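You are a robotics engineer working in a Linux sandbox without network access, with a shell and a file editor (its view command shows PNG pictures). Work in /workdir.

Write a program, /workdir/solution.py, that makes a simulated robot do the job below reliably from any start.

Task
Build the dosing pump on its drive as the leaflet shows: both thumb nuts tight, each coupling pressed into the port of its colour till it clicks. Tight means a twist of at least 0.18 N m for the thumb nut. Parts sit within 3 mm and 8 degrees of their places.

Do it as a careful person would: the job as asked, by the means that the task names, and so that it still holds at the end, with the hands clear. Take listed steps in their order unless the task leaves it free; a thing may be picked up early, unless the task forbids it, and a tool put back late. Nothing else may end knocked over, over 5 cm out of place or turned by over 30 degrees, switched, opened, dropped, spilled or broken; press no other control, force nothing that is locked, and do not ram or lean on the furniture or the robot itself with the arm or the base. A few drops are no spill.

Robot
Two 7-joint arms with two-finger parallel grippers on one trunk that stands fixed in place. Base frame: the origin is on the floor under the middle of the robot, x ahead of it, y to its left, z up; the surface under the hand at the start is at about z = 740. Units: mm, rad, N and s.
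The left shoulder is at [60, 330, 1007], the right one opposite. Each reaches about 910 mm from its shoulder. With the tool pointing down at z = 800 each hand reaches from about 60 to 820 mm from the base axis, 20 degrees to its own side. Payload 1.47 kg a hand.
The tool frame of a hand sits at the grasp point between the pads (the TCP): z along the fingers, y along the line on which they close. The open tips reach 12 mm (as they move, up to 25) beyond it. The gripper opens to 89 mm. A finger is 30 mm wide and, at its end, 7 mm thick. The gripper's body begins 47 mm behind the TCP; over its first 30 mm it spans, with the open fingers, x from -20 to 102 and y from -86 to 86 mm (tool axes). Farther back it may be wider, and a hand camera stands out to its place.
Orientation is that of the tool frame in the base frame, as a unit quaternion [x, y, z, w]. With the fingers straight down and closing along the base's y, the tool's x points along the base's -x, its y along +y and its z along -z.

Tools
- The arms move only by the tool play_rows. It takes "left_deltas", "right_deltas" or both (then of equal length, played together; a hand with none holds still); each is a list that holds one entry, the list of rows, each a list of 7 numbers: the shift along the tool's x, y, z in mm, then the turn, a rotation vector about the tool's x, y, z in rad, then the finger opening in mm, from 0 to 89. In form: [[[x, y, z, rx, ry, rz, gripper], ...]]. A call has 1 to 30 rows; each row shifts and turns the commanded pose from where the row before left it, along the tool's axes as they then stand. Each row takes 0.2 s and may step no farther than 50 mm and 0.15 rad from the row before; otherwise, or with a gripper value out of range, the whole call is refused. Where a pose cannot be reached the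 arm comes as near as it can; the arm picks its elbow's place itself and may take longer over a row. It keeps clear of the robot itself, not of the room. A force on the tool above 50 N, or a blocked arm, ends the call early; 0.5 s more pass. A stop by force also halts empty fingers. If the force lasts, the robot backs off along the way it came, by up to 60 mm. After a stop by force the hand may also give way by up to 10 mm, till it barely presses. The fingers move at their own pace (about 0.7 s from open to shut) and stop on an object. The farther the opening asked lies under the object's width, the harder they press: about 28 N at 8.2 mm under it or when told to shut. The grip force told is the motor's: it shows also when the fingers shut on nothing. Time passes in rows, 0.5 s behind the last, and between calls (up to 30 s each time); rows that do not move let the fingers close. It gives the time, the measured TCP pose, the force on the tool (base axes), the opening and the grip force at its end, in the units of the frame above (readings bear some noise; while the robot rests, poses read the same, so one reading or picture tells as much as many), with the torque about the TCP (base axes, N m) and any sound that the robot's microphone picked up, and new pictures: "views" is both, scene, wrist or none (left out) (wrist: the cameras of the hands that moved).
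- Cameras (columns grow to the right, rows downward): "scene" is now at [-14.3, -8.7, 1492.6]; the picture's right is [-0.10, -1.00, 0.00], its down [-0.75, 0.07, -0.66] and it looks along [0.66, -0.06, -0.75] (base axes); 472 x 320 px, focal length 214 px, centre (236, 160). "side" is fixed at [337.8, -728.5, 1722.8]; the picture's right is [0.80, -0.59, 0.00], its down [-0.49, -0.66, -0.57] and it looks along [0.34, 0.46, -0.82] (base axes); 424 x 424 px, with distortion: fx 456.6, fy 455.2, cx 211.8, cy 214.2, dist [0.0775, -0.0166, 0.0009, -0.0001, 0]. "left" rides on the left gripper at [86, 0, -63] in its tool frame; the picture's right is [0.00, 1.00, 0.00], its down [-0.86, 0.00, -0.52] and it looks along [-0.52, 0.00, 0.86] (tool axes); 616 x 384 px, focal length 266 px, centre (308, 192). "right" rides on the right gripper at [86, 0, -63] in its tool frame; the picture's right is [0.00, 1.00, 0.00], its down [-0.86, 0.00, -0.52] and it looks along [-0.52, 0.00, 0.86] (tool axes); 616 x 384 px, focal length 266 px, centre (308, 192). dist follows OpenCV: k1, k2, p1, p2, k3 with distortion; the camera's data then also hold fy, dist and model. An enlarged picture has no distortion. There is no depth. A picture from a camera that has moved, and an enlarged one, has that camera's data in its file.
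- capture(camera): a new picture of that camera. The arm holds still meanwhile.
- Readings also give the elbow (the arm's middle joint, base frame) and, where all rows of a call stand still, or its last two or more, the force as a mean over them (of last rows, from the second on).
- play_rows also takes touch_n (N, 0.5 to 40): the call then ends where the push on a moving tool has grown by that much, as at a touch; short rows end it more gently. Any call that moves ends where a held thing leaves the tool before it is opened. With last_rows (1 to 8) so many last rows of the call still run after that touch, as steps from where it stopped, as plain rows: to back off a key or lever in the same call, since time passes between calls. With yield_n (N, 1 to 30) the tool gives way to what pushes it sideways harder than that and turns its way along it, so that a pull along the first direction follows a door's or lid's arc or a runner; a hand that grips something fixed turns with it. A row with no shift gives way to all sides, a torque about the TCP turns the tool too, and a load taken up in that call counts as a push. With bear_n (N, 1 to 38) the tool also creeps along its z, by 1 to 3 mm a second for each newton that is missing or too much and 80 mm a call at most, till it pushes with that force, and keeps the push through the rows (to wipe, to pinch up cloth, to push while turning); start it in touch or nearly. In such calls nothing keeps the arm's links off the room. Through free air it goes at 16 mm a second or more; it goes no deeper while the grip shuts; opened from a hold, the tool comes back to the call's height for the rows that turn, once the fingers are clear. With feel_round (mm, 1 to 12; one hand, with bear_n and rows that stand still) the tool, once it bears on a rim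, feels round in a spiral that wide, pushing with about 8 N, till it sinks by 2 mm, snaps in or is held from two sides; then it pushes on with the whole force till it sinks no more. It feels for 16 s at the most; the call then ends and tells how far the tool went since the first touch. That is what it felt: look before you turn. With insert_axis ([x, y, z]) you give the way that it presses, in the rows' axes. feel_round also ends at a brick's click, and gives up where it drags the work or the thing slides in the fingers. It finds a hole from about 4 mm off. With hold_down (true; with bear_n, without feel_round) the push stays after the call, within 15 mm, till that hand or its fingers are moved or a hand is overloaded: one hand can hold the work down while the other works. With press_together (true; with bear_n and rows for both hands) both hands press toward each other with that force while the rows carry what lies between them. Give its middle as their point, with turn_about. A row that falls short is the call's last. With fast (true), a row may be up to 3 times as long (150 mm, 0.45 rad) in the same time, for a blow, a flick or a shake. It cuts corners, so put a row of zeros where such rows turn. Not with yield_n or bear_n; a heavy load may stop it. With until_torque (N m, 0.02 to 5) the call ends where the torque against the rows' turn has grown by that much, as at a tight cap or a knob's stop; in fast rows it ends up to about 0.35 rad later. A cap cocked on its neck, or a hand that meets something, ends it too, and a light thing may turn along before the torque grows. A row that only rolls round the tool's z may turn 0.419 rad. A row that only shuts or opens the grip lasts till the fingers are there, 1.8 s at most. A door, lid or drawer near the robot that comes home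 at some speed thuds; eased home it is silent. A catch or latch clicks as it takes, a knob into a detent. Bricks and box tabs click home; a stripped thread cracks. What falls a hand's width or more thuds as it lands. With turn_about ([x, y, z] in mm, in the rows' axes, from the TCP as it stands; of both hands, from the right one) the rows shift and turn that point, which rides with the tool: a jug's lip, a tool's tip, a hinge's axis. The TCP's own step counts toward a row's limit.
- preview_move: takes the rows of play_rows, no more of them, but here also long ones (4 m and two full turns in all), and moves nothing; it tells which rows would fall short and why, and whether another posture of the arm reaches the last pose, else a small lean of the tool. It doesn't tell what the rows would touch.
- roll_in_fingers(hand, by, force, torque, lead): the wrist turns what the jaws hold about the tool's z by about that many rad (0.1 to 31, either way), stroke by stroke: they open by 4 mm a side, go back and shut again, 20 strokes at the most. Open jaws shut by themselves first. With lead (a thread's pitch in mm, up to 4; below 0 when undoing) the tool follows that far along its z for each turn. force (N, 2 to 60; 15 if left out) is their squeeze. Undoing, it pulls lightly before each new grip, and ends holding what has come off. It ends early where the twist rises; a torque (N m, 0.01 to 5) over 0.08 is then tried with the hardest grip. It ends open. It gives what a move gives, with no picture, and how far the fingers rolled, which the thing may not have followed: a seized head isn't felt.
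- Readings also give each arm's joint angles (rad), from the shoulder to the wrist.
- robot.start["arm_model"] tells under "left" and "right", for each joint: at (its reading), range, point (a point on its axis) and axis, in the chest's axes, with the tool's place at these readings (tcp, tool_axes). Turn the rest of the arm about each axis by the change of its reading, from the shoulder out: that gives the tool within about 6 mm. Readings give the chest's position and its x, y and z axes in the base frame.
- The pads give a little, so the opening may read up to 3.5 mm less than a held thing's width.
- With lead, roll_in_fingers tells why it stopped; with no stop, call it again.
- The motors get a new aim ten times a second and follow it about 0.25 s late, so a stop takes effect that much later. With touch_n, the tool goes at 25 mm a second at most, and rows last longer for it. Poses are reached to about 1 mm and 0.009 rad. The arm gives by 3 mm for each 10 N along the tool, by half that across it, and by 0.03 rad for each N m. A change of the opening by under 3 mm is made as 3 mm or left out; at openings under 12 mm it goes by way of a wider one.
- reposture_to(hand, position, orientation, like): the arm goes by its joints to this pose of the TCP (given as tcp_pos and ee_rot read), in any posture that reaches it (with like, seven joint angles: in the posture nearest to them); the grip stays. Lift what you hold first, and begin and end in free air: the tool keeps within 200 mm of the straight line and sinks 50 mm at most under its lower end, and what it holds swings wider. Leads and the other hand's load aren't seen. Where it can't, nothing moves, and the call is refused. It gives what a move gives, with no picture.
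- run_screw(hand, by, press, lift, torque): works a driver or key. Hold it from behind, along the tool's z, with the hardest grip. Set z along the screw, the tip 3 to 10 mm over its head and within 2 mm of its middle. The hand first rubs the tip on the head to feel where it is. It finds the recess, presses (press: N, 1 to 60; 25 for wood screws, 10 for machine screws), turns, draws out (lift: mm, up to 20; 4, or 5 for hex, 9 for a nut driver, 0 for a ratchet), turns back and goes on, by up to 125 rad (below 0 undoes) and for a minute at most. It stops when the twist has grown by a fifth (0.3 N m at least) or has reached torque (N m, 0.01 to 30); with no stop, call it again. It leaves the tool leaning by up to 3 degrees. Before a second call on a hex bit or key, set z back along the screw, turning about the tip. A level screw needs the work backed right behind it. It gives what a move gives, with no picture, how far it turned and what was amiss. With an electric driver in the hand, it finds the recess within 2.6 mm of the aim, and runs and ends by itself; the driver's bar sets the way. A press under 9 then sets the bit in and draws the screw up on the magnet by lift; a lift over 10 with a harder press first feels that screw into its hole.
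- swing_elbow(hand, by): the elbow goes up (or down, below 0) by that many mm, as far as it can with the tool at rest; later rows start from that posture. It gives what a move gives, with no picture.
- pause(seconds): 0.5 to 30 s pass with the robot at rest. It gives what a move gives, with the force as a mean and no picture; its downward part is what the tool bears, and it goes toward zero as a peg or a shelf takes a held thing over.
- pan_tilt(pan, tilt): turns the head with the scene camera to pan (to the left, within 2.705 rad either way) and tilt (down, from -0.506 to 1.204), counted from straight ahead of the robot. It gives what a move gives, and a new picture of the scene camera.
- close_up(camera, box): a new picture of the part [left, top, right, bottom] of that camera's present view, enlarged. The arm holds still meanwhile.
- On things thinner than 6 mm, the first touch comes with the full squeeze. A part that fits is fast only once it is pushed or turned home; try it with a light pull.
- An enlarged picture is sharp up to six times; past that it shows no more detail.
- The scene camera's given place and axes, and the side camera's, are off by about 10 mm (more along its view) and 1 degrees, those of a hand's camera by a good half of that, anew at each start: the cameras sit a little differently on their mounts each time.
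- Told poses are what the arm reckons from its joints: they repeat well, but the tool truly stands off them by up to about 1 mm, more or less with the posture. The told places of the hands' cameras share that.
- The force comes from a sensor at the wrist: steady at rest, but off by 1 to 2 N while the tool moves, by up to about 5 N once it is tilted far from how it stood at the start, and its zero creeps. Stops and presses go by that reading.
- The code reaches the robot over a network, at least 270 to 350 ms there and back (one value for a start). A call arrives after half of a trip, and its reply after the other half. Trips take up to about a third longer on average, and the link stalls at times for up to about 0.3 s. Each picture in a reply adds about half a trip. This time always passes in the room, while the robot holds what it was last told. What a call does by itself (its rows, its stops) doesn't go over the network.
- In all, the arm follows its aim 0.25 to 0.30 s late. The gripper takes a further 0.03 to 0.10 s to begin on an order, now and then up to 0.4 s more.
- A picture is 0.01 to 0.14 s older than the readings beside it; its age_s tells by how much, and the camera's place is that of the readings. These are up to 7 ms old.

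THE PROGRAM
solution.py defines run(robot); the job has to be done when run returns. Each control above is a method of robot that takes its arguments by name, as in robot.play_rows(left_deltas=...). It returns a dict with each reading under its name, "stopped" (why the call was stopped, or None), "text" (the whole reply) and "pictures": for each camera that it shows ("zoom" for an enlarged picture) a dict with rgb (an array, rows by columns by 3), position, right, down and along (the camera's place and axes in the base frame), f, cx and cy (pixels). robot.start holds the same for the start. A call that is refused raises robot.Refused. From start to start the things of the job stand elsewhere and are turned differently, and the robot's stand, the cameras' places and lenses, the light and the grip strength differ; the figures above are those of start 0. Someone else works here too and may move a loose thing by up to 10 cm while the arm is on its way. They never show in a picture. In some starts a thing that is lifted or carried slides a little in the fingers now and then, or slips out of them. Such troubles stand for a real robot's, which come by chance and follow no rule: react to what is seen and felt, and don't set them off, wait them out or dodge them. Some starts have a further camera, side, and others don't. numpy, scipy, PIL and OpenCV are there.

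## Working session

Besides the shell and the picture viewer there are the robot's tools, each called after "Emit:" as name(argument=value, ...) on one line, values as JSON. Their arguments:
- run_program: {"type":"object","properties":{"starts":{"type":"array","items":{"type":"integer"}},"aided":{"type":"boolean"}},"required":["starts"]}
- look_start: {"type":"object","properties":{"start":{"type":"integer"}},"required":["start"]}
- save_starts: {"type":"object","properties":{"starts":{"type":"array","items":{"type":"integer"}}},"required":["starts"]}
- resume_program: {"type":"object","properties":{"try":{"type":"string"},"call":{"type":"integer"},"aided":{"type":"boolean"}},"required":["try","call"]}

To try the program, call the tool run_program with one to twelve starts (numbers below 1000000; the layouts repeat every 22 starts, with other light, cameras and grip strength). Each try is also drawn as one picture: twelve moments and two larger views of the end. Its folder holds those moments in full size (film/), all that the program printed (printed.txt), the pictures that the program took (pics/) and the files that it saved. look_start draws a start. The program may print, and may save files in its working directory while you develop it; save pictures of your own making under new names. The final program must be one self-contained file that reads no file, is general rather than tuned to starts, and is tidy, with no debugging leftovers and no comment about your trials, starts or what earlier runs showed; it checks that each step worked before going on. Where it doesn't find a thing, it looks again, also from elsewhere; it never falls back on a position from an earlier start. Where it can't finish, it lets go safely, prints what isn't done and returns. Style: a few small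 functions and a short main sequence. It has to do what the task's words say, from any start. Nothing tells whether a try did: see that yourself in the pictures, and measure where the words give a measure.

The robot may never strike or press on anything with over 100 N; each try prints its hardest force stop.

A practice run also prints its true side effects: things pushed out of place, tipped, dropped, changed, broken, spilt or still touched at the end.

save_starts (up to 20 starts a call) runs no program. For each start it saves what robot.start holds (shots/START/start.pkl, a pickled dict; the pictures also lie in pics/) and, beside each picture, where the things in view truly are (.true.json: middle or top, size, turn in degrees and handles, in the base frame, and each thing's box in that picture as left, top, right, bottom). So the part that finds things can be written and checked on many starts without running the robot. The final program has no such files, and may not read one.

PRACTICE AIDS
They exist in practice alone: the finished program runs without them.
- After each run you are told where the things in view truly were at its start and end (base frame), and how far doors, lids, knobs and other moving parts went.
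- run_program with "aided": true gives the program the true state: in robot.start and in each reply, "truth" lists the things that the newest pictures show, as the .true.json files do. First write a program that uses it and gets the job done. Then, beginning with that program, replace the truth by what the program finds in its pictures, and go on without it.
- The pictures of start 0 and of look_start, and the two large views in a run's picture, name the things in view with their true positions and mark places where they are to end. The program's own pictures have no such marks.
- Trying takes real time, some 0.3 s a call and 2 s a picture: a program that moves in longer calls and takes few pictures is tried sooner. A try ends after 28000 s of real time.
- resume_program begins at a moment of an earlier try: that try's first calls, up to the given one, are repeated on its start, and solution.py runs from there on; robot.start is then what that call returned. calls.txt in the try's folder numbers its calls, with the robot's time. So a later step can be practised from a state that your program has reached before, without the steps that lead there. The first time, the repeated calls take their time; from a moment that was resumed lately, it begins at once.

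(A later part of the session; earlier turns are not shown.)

View /tmp/s.png

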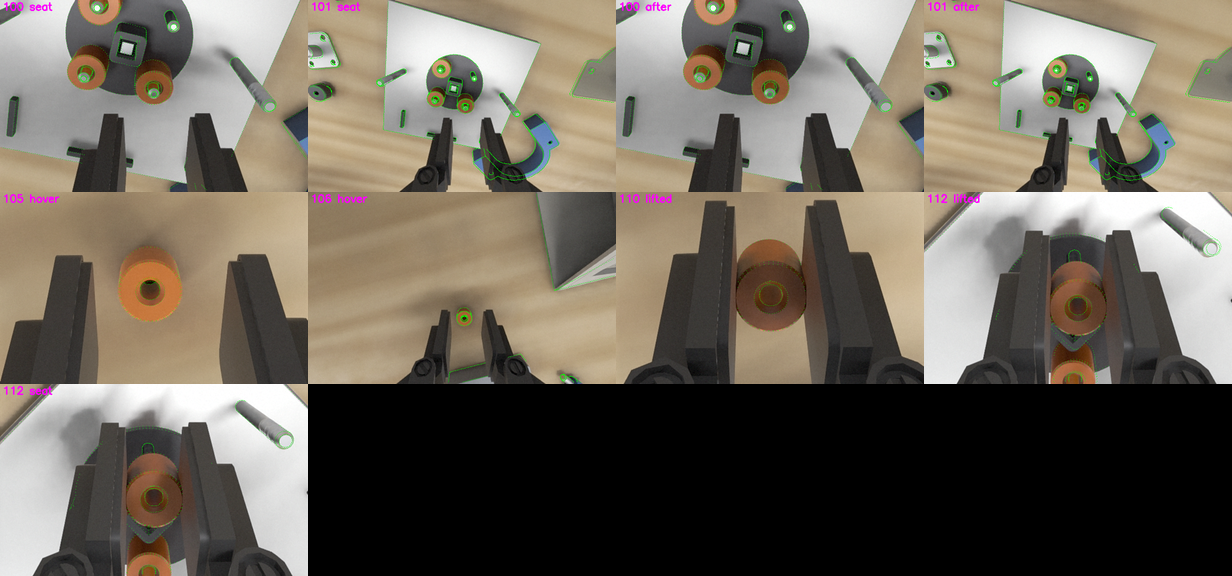

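Emit:
run_program(starts=[149,150,151,152,154,155,156,157,159,160,161,175])

```text
start 149: the program ran to its end; ended at 1122 s after 358 calls; force stops 1, the hardest at 50 N; side effects: none; picture: runs/072_start149/film.png
truly, at the start (base frame, mm): pump rotor middle [652.0, 37.0, 753.0], turned -124.0 degrees; pump roller middle [698.0, -92.0, 748.0], turned 145.0 degrees; pump roller middle [677.0, 275.0, 748.0], turned -153.0 degrees; pump roller middle [775.0, 249.0, 748.0], turned -95.0 degrees; pump roller middle [502.0, -55.0, 748.0], turned 127.0 degrees; rotor plate middle [546.0, 228.0, 750.0], turned -148.0 degrees; pump housing middle [474.0, -320.0, 753.0], turned 3.0 degrees; tube cassette middle [753.0, -488.0, 752.0], turned -178.0 degrees; pump cover middle [721.0, -308.0, 750.0], turned 118.0 degrees; thumb nut middle [579.0, 115.0, 749.0], turned 62.0 degrees; thumb nut middle [610.0, 219.0, 749.0], turned -99.0 degrees; inlet coupling middle [760.0, 48.0, 748.0], turned 43.0 degrees; outlet coupling middle [728.0, 336.0, 748.0], turned 133.0 degrees; coupling holder middle [720.0, 170.0, 751.0], turned -90.0 degrees
truly, at the end (base frame, mm): pump rotor middle [610.0, -110.0, 808.0], turned -88.0 degrees; pump roller middle [625.0, -93.0, 807.0], turned 174.0 degrees; pump roller middle [593.0, -94.0, 807.0], turned 163.0 degrees; pump roller middle [594.0, -126.0, 807.0], turned 146.0 degrees; pump roller middle [627.0, -125.0, 807.0], turned -97.0 degrees; rotor plate middle [610.0, -110.0, 826.0], turned -90.0 degrees; pump housing middle [616.0, -109.0, 808.0], turned -90.0 degrees; tube cassette middle [596.0, -111.0, 807.0], turned -90.0 degrees; pump cover middle [616.0, -110.0, 832.0], turned -90.0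 degrees; thumb nut middle [610.0, -168.0, 835.0], turned 32.0 degrees; thumb nut middle [610.0, -52.0, 835.0], turned -106.0 degrees; inlet coupling middle [552.0, -81.0, 829.0], turned 155.0 degrees; outlet coupling middle [552.0, -141.0, 828.0], turned -150.0 degrees; coupling holder middle [720.0, 170.0, 751.0], turned -90.0 degrees
calls 359 cpu 132

start 150: the program ran to its end; ended at 1117 s after 356 calls; force stops 0; side effects: none; picture: runs/072_start150/film.png
truly, at the start (base frame, mm): pump rotor middle [716.0, 26.0, 753.0], turned 149.0 degrees; pump roller middle [757.0, 408.0, 748.0], turned 101.0 degrees; pump roller middle [491.0, 192.0, 748.0], turned 24.0 degrees; pump roller middle [771.0, 217.0, 748.0], turned -26.0 degrees; pump roller middle [520.0, 431.0, 748.0], turned 30.0 degrees; rotor plate middle [489.0, 356.0, 750.0], turned -70.0 degrees; pump housing middle [497.0, -196.0, 753.0], turned -109.0 degrees; tube cassette middle [578.0, -405.0, 752.0], turned 20.0 degrees; pump cover middle [724.0, -185.0, 750.0], turned -92.0 degrees; thumb nut middle [462.0, 97.0, 749.0], turned -77.0 degrees; thumb nut middle [569.0, 219.0, 749.0], turned 66.0 degrees; inlet coupling middle [724.0, 112.0, 748.0], turned -114.0 degrees; outlet coupling middle [527.0, 87.0, 748.0], turned -8.0 degrees
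truly, at the end (base frame, mm): pump rotor middle [610.0, -10.0, 808.0], turned 91.0 degrees; pump roller middle [594.0, -26.0, 807.0], turned -18.0 degrees; pump roller middle [626.0, 7.0, 807.0], turned 26.0 degrees; pump roller middle [626.0, -26.0, 807.0], turned -57.0 degrees; pump roller middle [594.0, 6.0, 807.0], turned 0.0 degrees; rotor plate middle [610.0, -9.0, 826.0], turned -179.0 degrees; pump housing middle [615.0, -9.0, 808.0], turned -90.0 degrees; tube cassette middle [596.0, -10.0, 807.0], turned -89.0 degrees; pump cover middle [616.0, -10.0, 832.0], turned -90.0 degrees; thumb nut middle [610.0, -68.0, 835.0], turned -82.0 degrees; thumb nut middle [610.0, 48.0, 835.0], turned 54.0 degrees; inlet coupling middle [552.0, 19.0, 828.0], turned -149.0 degrees; outlet coupling middle [553.0, -41.0, 828.0], turned -158.0 degrees; coupling holder middle [720.0, 270.0, 751.0], turned -90.0 degrees
calls 357 cpu 149

start 151: the program ran to its end; ended at 1132 s after 359 calls; force stops 0; side effects: none; picture: runs/072_start151/film.png
truly, at the start (base frame, mm): pump rotor middle [437.0, -51.0, 753.0], turned -103.0 degrees; pump roller middle [703.0, -41.0, 748.0], turned 121.0 degrees; pump roller middle [396.0, 246.0, 748.0], turned -11.0 degrees; pump roller middle [544.0, 208.0, 748.0], turned 142.0 degrees; pump roller middle [790.0, -31.0, 748.0], turned 0.0 degrees; rotor plate middle [580.0, 71.0, 750.0], turned 161.0 degrees; pump housing middle [510.0, -298.0, 753.0], turned -157.0 degrees; tube cassette middle [689.0, -539.0, 752.0], turned -66.0 degrees; pump cover middle [696.0, -343.0, 750.0], turned -105.0 degrees; thumb nut middle [836.0, 210.0, 749.0], turned -117.0 degrees; thumb nut middle [736.0, 290.0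, 749.0], turned 176.0 degrees; inlet coupling middle [757.0, 214.0, 748.0], turned -72.0 degrees; outlet coupling middle [661.0, 109.0, 748.0], turned 0.0 degrees
truly, at the end (base frame, mm): pump rotor middle [610.0, -110.0, 808.0], turned -88.0 degrees; pump roller middle [595.0, -127.0, 807.0], turned 2.0 degrees; pump roller middle [626.0, -93.0, 807.0], turned -35.0 degrees; pump roller middle [594.0, -94.0, 807.0], turned 129.0 degrees; pump roller middle [627.0, -125.0, 807.0], turned -60.0 degrees; rotor plate middle [610.0, -110.0, 826.0], turned -180.0 degrees; pump housing middle [616.0, -110.0, 808.0], turned -90.0 degrees; tube cassette middle [597.0, -111.0, 807.0], turned -90.0 degrees; pump cover middle [615.0, -110.0, 832.0], turned -89.0 degrees; thumb nut middle [610.0, -168.0, 835.0], turned -124.0 degrees; thumb nut middle [610.0, -52.0, 835.0], turned 149.0 degrees; inlet coupling middle [553.0, -81.0, 828.0], turned -139.0 degrees; outlet coupling middle [553.0, -141.0, 828.0], turned -166.0 degrees; coupling holder middle [720.0, 170.0, 751.0], turned -90.0 degrees
calls 360 cpu 133

start 152: the program ran to its end; ended at 1331 s after 418 calls; force stops 1, the hardest at 50 N; side effects: none; picture: runs/072_start152/film.png
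truly, at the start (base frame, mm): pump rotor middle [538.0, 89.0, 753.0], turned 68.0 degrees; pump roller middle [400.0, 135.0, 748.0], turned 91.0 degrees; pump roller middle [762.0, 77.0, 748.0], turned 104.0 degrees; pump roller middle [535.0, 209.0, 748.0], turned 24.0 degrees; rotor plate middle [684.0, 52.0, 750.0], turned 151.0 degrees; pump housing middle [388.0, -230.0, 753.0], turned 125.0 degrees; tube cassette middle [524.0, -453.0, 752.0], turned 174.0 degrees; pump cover middle [668.0, -281.0, 750.0], turned 87.0 degrees; thumb nut middle [662.0, 322.0, 749.0], turned -155.0 degrees; thumb nut middle [604.0, 226.0, 749.0], turned -19.0 degrees; inlet coupling middle [771.0, 227.0, 748.0], turned 137.0 degrees; outlet coupling middle [804.0, 181.0, 748.0], turned 26.0 degrees
truly, at the end (base frame, mm): pump rotor middle [610.0, -110.0, 808.0], turned 91.0 degrees; pump roller middle [626.0, -94.0, 807.0], turned 66.0 degrees; pump roller middle [626.0, -126.0, 807.0], turned -85.0 degrees; pump roller middle [594.0, -127.0, 807.0], turned -1.0 degrees; pump roller middle [594.0, -94.0, 807.0], turned 10.0 degrees; rotor plate middle [610.0, -111.0, 826.0], turned -178.0 degrees; pump housing middle [615.0, -110.0, 808.0], turned -90.0 degrees; tube cassette middle [595.0, -111.0, 807.0], turned -91.0 degrees; pump cover middle [615.0, -111.0, 832.0], turned -90.0 degrees; thumb nut middle [610.0, -168.0, 835.0], turned -154.0 degrees; thumb nut middle [610.0, -52.0, 835.0], turned -32.0 degrees; inlet coupling middle [552.0, -80.0, 828.0], turned -118.0 degrees; outlet coupling middle [550.0, -140.0, 828.0], turned -176.0 degrees; coupling holder middle [720.0, 170.0, 751.0], turned -90.0 degrees
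cover, try 1: the cover slipped out of the fingers
outlet coupling, try 1: the outlet coupling slipped out of the fingers
calls 419 cpu 224

start 154: the program ran to its end; ended at 1209 s after 386 calls; force stops 1, the hardest at 50 N; side effects: none; picture: runs/072_start154/film.png
truly, at the start (base frame, mm): pump rotor middle [767.0, -26.0, 753.0], turned 16.0 degrees; pump roller middle [493.0, -6.0, 748.0], turned -146.0 degrees; pump roller middle [762.0, 278.0, 748.0], turned 8.0 degrees; pump roller middle [684.0, 204.0, 748.0], turned -94.0 degrees; pump roller middle [738.0, -128.0, 748.0], turned -109.0 degrees; rotor plate middle [647.0, 151.0, 750.0], turned -177.0 degrees; pump housing middle [541.0, -414.0, 753.0], turned 110.0 degrees; tube cassette middle [692.0, -618.0, 752.0], turned 88.0 degrees; pump cover middle [785.0, -371.0, 750.0], turned -88.0 degrees; thumb nut middle [556.0, -85.0, 749.0], turned 77.0 degrees; thumb nut middle [550.0, 7.0, 749.0], turned -37.0 degrees; inlet coupling middle [824.0, 126.0, 748.0], turned -76.0 degrees; outlet coupling middle [564.0, 249.0, 748.0], turned -39.0 degrees; coupling holder middle [769.0, 97.0, 751.0], turned -120.0 degrees
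truly, at the end (base frame, mm): pump rotor middle [660.0, -159.0, 808.0], turned -2.0 degrees; pump roller middle [677.0, -144.0, 807.0], turned -162.0 degrees; pump roller middle [645.0, -143.0, 807.0], turned -39.0 degrees; pump roller middle [644.0, -175.0, 807.0], turned -93.0 degrees; pump roller middle [676.0, -176.0, 807.0], turned -152.0 degrees; rotor plate middle [660.0, -160.0, 826.0], turned 178.0 degrees; pump housing middle [665.0, -160.0, 808.0], turned -90.0 degrees; tube cassette middle [646.0, -159.0, 807.0], turned -90.0 degrees; pump cover middle [666.0, -159.0, 832.0], turned -90.0 degrees; thumb nut middle [660.0, -218.0, 835.0], turned 123.0 degrees; thumb nut middle [660.0, -102.0, 835.0], turned -50.0 degrees; inlet coupling middle [602.0, -129.0, 828.0], turned -91.0 degrees; outlet coupling middle [602.0, -188.0, 828.0], turned -165.0 degrees
calls 387 cpu 153

start 155: the program ran to its end; ended at 1110 s after 353 calls; force stops 1, the hardest at 50 N; side effects: none; picture: runs/072_start155/film.png
truly, at the start (base frame, mm): pump rotor middle [366.0, 142.0, 753.0], turned -179.0 degrees; pump roller middle [516.0, 239.0, 748.0], turned 176.0 degrees; pump roller middle [775.0, -38.0, 748.0], turned 9.0 degrees; pump roller middle [754.0, -93.0, 748.0], turned 107.0 degrees; pump roller middle [374.0, -32.0, 748.0], turned 89.0 degrees; rotor plate middle [452.0, -139.0, 750.0], turned -17.0 degrees; pump housing middle [543.0, -314.0, 753.0], turned 3.0 degrees; tube cassette middle [419.0, -507.0, 752.0], turned 119.0 degrees; pump cover middle [714.0, -287.0, 750.0], turned -78.0 degrees; thumb nut middle [481.0, -15.0, 749.0], turned -64.0 degrees; inlet coupling middle [641.0, 320.0, 748.0], turned -7.0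 degrees; outlet coupling middle [609.0, 170.0, 748.0], turned 34.0 degrees; coupling holder middle [720.0, 170.0, 751.0], turned -90.0 degrees
truly, at the end (base frame, mm): pump rotor middle [610.0, -109.0, 808.0], turned -179.0 degrees; pump roller middle [594.0, -93.0, 807.0], turned 175.0 degrees; pump roller middle [626.0, -125.0, 807.0], turned -70.0 degrees; pump roller middle [594.0, -126.0, 807.0], turned 137.0 degrees; pump roller middle [626.0, -93.0, 807.0], turned 76.0 degrees; rotor plate middle [610.0, -109.0, 826.0], turned 1.0 degrees; pump housing middle [616.0, -109.0, 808.0], turned -90.0 degrees; tube cassette middle [596.0, -110.0, 807.0], turned -89.0 degrees; pump cover middle [616.0, -109.0, 832.0], turned -90.0 degrees; thumb nut middle [610.0, -168.0, 835.0], turned -35.0 degrees; thumb nut middle [610.0, -52.0, 835.0], turned -62.0 degrees; inlet coupling middle [552.0, -80.0, 828.0], turned -164.0 degrees; outlet coupling middle [553.0, -140.0, 828.0], turned -149.0 degrees; coupling holder middle [720.0, 170.0, 751.0], turned -90.0 degrees
calls 354 cpu 134

start 156: the program ran to its end; ended at 1186 s after 386 calls; force stops 0; side effects: none; picture: runs/072_start156/film.png
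truly, at the start (base frame, mm): pump rotor middle [576.0, 47.0, 753.0], turned 179.0 degrees; pump roller middle [564.0, 146.0, 748.0], turned 25.0 degrees; pump roller middle [479.0, -50.0, 748.0], turned 80.0 degrees; pump roller middle [652.0, 0.0, 748.0], turned -41.0 degrees; pump roller middle [566.0, 109.0, 748.0], turned 93.0 degrees; rotor plate middle [506.0, 262.0, 750.0], turned 176.0 degrees; pump housing middle [530.0, -366.0, 753.0], turned -23.0 degrees; tube cassette middle [512.0, -544.0, 752.0], turned -80.0 degrees; pump cover middle [818.0, -450.0, 750.0], turned -179.0 degrees; thumb nut middle [437.0, 72.0, 749.0], turned -135.0 degrees; thumb nut middle [703.0, -58.0, 749.0], turned -95.0 degrees; inlet coupling middle [716.0, -234.0, 748.0], turned -26.0 degrees; outlet coupling middle [764.0, 178.0, 748.0], turned 116.0 degrees
truly, at the end (base frame, mm): pump rotor middle [610.0, -160.0, 808.0], turned -179.0 degrees; pump roller middle [627.0, -176.0, 807.0], turned -63.0 degrees; pump roller middle [626.0, -144.0, 807.0], turned 97.0 degrees; pump roller middle [594.0, -144.0, 807.0], turned -103.0 degrees; pump roller middle [595.0, -177.0, 807.0], turned 38.0 degrees; rotor plate middle [610.0, -160.0, 826.0], turned -178.0 degrees; pump housing middle [616.0, -160.0, 808.0], turned -90.0 degrees; tube cassette middle [597.0, -160.0, 807.0], turned -90.0 degrees; pump cover middle [616.0, -159.0, 832.0], turned -90.0 degrees; thumb nut middle [610.0, -102.0, 835.0], turned -159.0 degrees; thumb nut middle [610.0, -218.0, 835.0], turned -113.0 degrees; inlet coupling middle [553.0, -130.0, 829.0], turned -116.0 degrees; outlet coupling middle [553.0, -190.0, 828.0], turned -158.0 degrees
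outlet coupling, try 1: the outlet coupling slipped out of the fingers
calls 387 cpu 162

start 157: the program ran to its end; ended at 1341 s after 416 calls; force stops 0; side effects: none; picture: runs/072_start157/film.png
truly, at the start (base frame, mm): pump rotor middle [434.0, -37.0, 753.0], turned -92.0 degrees; pump roller middle [512.0, -49.0, 748.0], turned -16.0 degrees; pump roller middle [751.0, 125.0, 748.0], turned 81.0 degrees; pump roller middle [695.0, 372.0, 748.0], turned 152.0 degrees; pump roller middle [783.0, 178.0, 748.0], turned 10.0 degrees; rotor plate middle [576.0, 432.0, 750.0], turned 6.0 degrees; pump housing middle [680.0, -223.0, 753.0], turned 170.0 degrees; tube cassette middle [851.0, -302.0, 752.0], turned 167.0 degrees; pump cover middle [607.0, -435.0, 750.0], turned 36.0 degrees; thumb nut middle [699.0, 307.0, 749.0], turned 111.0 degrees; thumb nut middle [584.0, 180.0, 749.0], turned 13.0 degrees; inlet coupling middle [686.0, 89.0, 748.0], turned 56.0 degrees; outlet coupling middle [818.0, 352.0, 748.0], turned 11.0 degrees
truly, at the end (base frame, mm): pump rotor middle [660.0, -10.0, 808.0], turned -88.0 degrees; pump roller middle [675.0, 7.0, 807.0], turned -58.0 degrees; pump roller middle [644.0, -26.0, 807.0], turned -23.0 degrees; pump roller middle [643.0, 6.0, 807.0], turned 124.0 degrees; pump roller middle [677.0, -25.0, 807.0], turned -20.0 degrees; rotor plate middle [659.0, -10.0, 826.0], turned 2.0 degrees; pump housing middle [665.0, -10.0, 808.0], turned -90.0 degrees; tube cassette middle [646.0, -10.0, 807.0], turned -90.0 degrees; pump cover middle [665.0, -10.0, 832.0], turned -90.0 degrees; thumb nut middle [660.0, -68.0, 835.0], turned 81.0 degrees; thumb nut middle [660.0, 48.0, 835.0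], turned 12.0 degrees; inlet coupling middle [602.0, 20.0, 828.0], turned 137.0 degrees; outlet coupling middle [602.0, -40.0, 828.0], turned 140.0 degrees; coupling holder middle [770.0, 270.0, 751.0], turned -90.0 degrees
housing, try 1: the housing slipped out of the fingers
calls 417 cpu 209

start 159: the program ran to its end; ended at 1197 s after 376 calls; force stops 0; side effects: none; picture: runs/072_start159/film.png
truly, at the start (base frame, mm): pump rotor middle [464.0, 85.0, 753.0], turned 56.0 degrees; pump roller middle [638.0, 154.0, 748.0], turned -104.0 degrees; pump roller middle [576.0, 234.0, 748.0], turned 73.0 degrees; pump roller middle [760.0, 266.0, 748.0], turned 154.0 degrees; pump roller middle [595.0, 152.0, 748.0], turned 158.0 degrees; rotor plate middle [715.0, -128.0, 750.0], turned -146.0 degrees; pump housing middle [533.0, -319.0, 753.0], turned 51.0 degrees; tube cassette middle [742.0, -500.0, 752.0], turned -68.0 degrees; pump cover middle [718.0, -270.0, 750.0], turned -92.0 degrees; thumb nut middle [649.0, 229.0, 749.0], turned 76.0 degrees; thumb nut middle [555.0, 134.0, 749.0], turned 93.0 degrees; inlet coupling middle [731.0, -54.0, 748.0], turned 92.0 degrees; outlet coupling middle [780.0, 135.0, 748.0], turned -59.0 degrees; coupling holder middle [720.0, 170.0, 751.0], turned -90.0 degrees
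truly, at the end (base frame, mm): pump rotor middle [610.0, -110.0, 808.0], turned 91.0 degrees; pump roller middle [594.0, -94.0, 807.0], turned -103.0 degrees; pump roller middle [627.0, -125.0, 807.0], turned -14.0 degrees; pump roller middle [595.0, -127.0, 807.0], turned 35.0 degrees; pump roller middle [626.0, -93.0, 807.0], turned 178.0 degrees; rotor plate middle [610.0, -109.0, 826.0], turned -179.0 degrees; pump housing middle [616.0, -109.0, 808.0], turned -90.0 degrees; tube cassette middle [596.0, -110.0, 807.0], turned -89.0 degrees; pump cover middle [616.0, -109.0, 832.0], turned -90.0 degrees; thumb nut middle [610.0, -168.0, 835.0], turned 93.0 degrees; thumb nut middle [610.0, -52.0, 835.0], turned 82.0 degrees; inlet coupling middle [552.0, -80.0, 828.0], turned 91.0 degrees; outlet coupling middle [553.0, -141.0, 828.0], turned -92.0 degrees; coupling holder middle [720.0, 170.0, 751.0], turned -90.0 degrees
calls 377 cpu 150

start 160: the program ran to its end; ended at 1262 s after 417 calls; force stops 0; side effects: none; picture: runs/072_start160/film.png
truly, at the start (base frame, mm): pump rotor middle [688.0, 428.0, 753.0], turned -163.0 degrees; pump roller middle [697.0, 154.0, 748.0], turned -123.0 degrees; pump roller middle [557.0, 168.0, 748.0], turned 76.0 degrees; pump roller middle [561.0, 419.0, 748.0], turned 138.0 degrees; pump roller middle [728.0, 48.0, 748.0], turned 13.0 degrees; rotor plate middle [500.0, 72.0, 750.0], turned -11.0 degrees; pump housing middle [480.0, -183.0, 753.0], turned -78.0 degrees; tube cassette middle [580.0, -434.0, 752.0], turned -115.0 degrees; pump cover middle [678.0, -168.0, 750.0], turned 32.0 degrees; thumb nut middle [650.0, 189.0, 749.0], turned -160.0 degrees; thumb nut middle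 [823.0, 259.0, 749.0], turned -116.0 degrees; inlet coupling middle [492.0, 201.0, 748.0], turned 77.0 degrees; outlet coupling middle [580.0, 276.0, 748.0], turned 166.0 degrees; coupling holder middle [720.0, 270.0, 751.0], turned -90.0 degrees
truly, at the end (base frame, mm): pump rotor middle [610.0, -9.0, 808.0], turned 180.0 degrees; pump roller middle [594.0, 7.0, 807.0], turned -136.0 degrees; pump roller middle [626.0, 6.0, 807.0], turned 74.0 degrees; pump roller middle [594.0, -26.0, 807.0], turned -178.0 degrees; pump roller middle [626.0, -25.0, 807.0], turned -1.0 degrees; rotor plate middle [610.0, -10.0, 826.0], turned 0.0 degrees; pump housing middle [616.0, -10.0, 808.0], turned -90.0 degrees; tube cassette middle [596.0, -11.0, 807.0], turned -91.0 degrees; pump cover middle [616.0, -9.0, 832.0], turned -90.0 degrees; thumb nut middle [610.0, 48.0, 835.0], turned -164.0 degrees; thumb nut middle [610.0, -68.0, 835.0], turned -138.0 degrees; inlet coupling middle [553.0, 20.0, 828.0], turned -150.0 degrees; outlet coupling middle [552.0, -40.0, 828.0], turned -120.0 degrees; coupling holder middle [720.0, 270.0, 751.0], turned -90.0 degrees
nut, try 1: the nut slipped out of the fingers
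outlet coupling, try 1: the outlet coupling slipped out of the fingers
calls 418 cpu 150

start 161: the program ran to its end; ended at 1128 s after 349 calls; force stops 1, the hardest at 50 N; side effects: none; picture: runs/072_start161/film.png
truly, at the start (base frame, mm): pump rotor middle [434.0, 263.0, 753.0], turned 60.0 degrees; pump roller middle [471.0, -89.0, 748.0], turned -9.0 degrees; pump roller middle [565.0, 378.0, 748.0], turned 81.0 degrees; pump roller middle [749.0, -17.0, 748.0], turned -78.0 degrees; pump roller middle [657.0, 253.0, 748.0], turned -40.0 degrees; rotor plate middle [545.0, 45.0, 750.0], turned 88.0 degrees; pump housing middle [434.0, -206.0, 753.0], turned -160.0 degrees; tube cassette middle [436.0, -467.0, 752.0], turned 100.0 degrees; pump cover middle [788.0, -372.0, 750.0], turned -97.0 degrees; thumb nut middle [422.0, 103.0, 749.0], turned -130.0 degrees; thumb nut middle [770.0, 308.0, 749.0], turned -38.0 degrees; inlet coupling middle [507.0, 343.0, 748.0], turned -13.0 degrees; outlet coupling middle [796.0, 204.0, 748.0], turned -3.0 degrees; coupling holder middle [724.0, 164.0, 751.0], turned -127.0 degrees
truly, at the end (base frame, mm): pump rotor middle [610.0, -110.0, 808.0], turned 90.0 degrees; pump roller middle [626.0, -94.0, 807.0], turned -9.0 degrees; pump roller middle [594.0, -94.0, 807.0], turned 49.0 degrees; pump roller middle [626.0, -126.0, 807.0], turned -92.0 degrees; pump roller middle [594.0, -126.0, 807.0], turned -174.0 degrees; rotor plate middle [610.0, -110.0, 826.0], turned 91.0 degrees; pump housing middle [616.0, -110.0, 808.0], turned -90.0 degrees; tube cassette middle [596.0, -110.0, 807.0], turned -90.0 degrees; pump cover middle [615.0, -111.0, 832.0], turned -90.0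 degrees; thumb nut middle [610.0, -52.0, 835.0], turned -145.0 degrees; thumb nut middle [610.0, -168.0, 835.0], turned -84.0 degrees; inlet coupling middle [552.0, -80.0, 828.0], turned -150.0 degrees; outlet coupling middle [551.0, -139.0, 828.0], turned -25.0 degrees
calls 350 cpu 133

start 175: the program ran to its end; ended at 1243 s after 397 calls; force stops 0; side effects: none; picture: runs/072_start175/film.png
truly, at the start (base frame, mm): pump rotor middle [689.0, -331.0, 753.0], turned -159.0 degrees; pump roller middle [602.0, 221.0, 748.0], turned -109.0 degrees; pump roller middle [421.0, -47.0, 748.0], turned 35.0 degrees; pump roller middle [715.0, -211.0, 748.0], turned 90.0 degrees; pump roller middle [482.0, 167.0, 748.0], turned -119.0 degrees; rotor plate middle [511.0, -63.0, 750.0], turned -120.0 degrees; pump housing middle [443.0, -363.0, 753.0], turned 109.0 degrees; tube cassette middle [455.0, -609.0, 752.0], turned 82.0 degrees; pump cover middle [691.0, -532.0, 750.0], turned 29.0 degrees; thumb nut middle [789.0, 133.0, 749.0], turned 55.0 degrees; thumb nut middle [553.0, 39.0, 749.0], turned 161.0 degrees; inlet coupling middle [832.0, 70.0, 748.0], turned 52.0 degrees; outlet coupling middle [684.0, 220.0, 748.0], turned -135.0 degrees
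truly, at the end (base frame, mm): pump rotor middle [610.0, -210.0, 808.0], turned -90.0 degrees; pump roller middle [594.0, -225.0, 807.0], turned 49.0 degrees; pump roller middle [626.0, -193.0, 807.0], turned 120.0 degrees; pump roller middle [594.0, -193.0, 807.0], turned 168.0 degrees; rotor plate middle [610.0, -210.0, 826.0], turned 179.0 degrees; pump housing middle [616.0, -211.0, 808.0], turned -90.0 degrees; tube cassette middle [597.0, -210.0, 807.0], turned -91.0 degrees; pump cover middle [616.0, -210.0, 832.0], turned -90.0 degrees; thumb nut middle [610.0, -268.0, 835.0], turned 6.0 degrees; thumb nut middle [610.0, -152.0, 835.0], turned 153.0 degrees; inlet coupling middle [553.0, -180.0, 828.0], turned -152.0 degrees; outlet coupling middle [553.0, -240.0, 828.0], turned -165.0 degrees; leaflet middle [901.0, -302.0, 873.0], turned -91.0 degrees
calls 398 cpu 157
```

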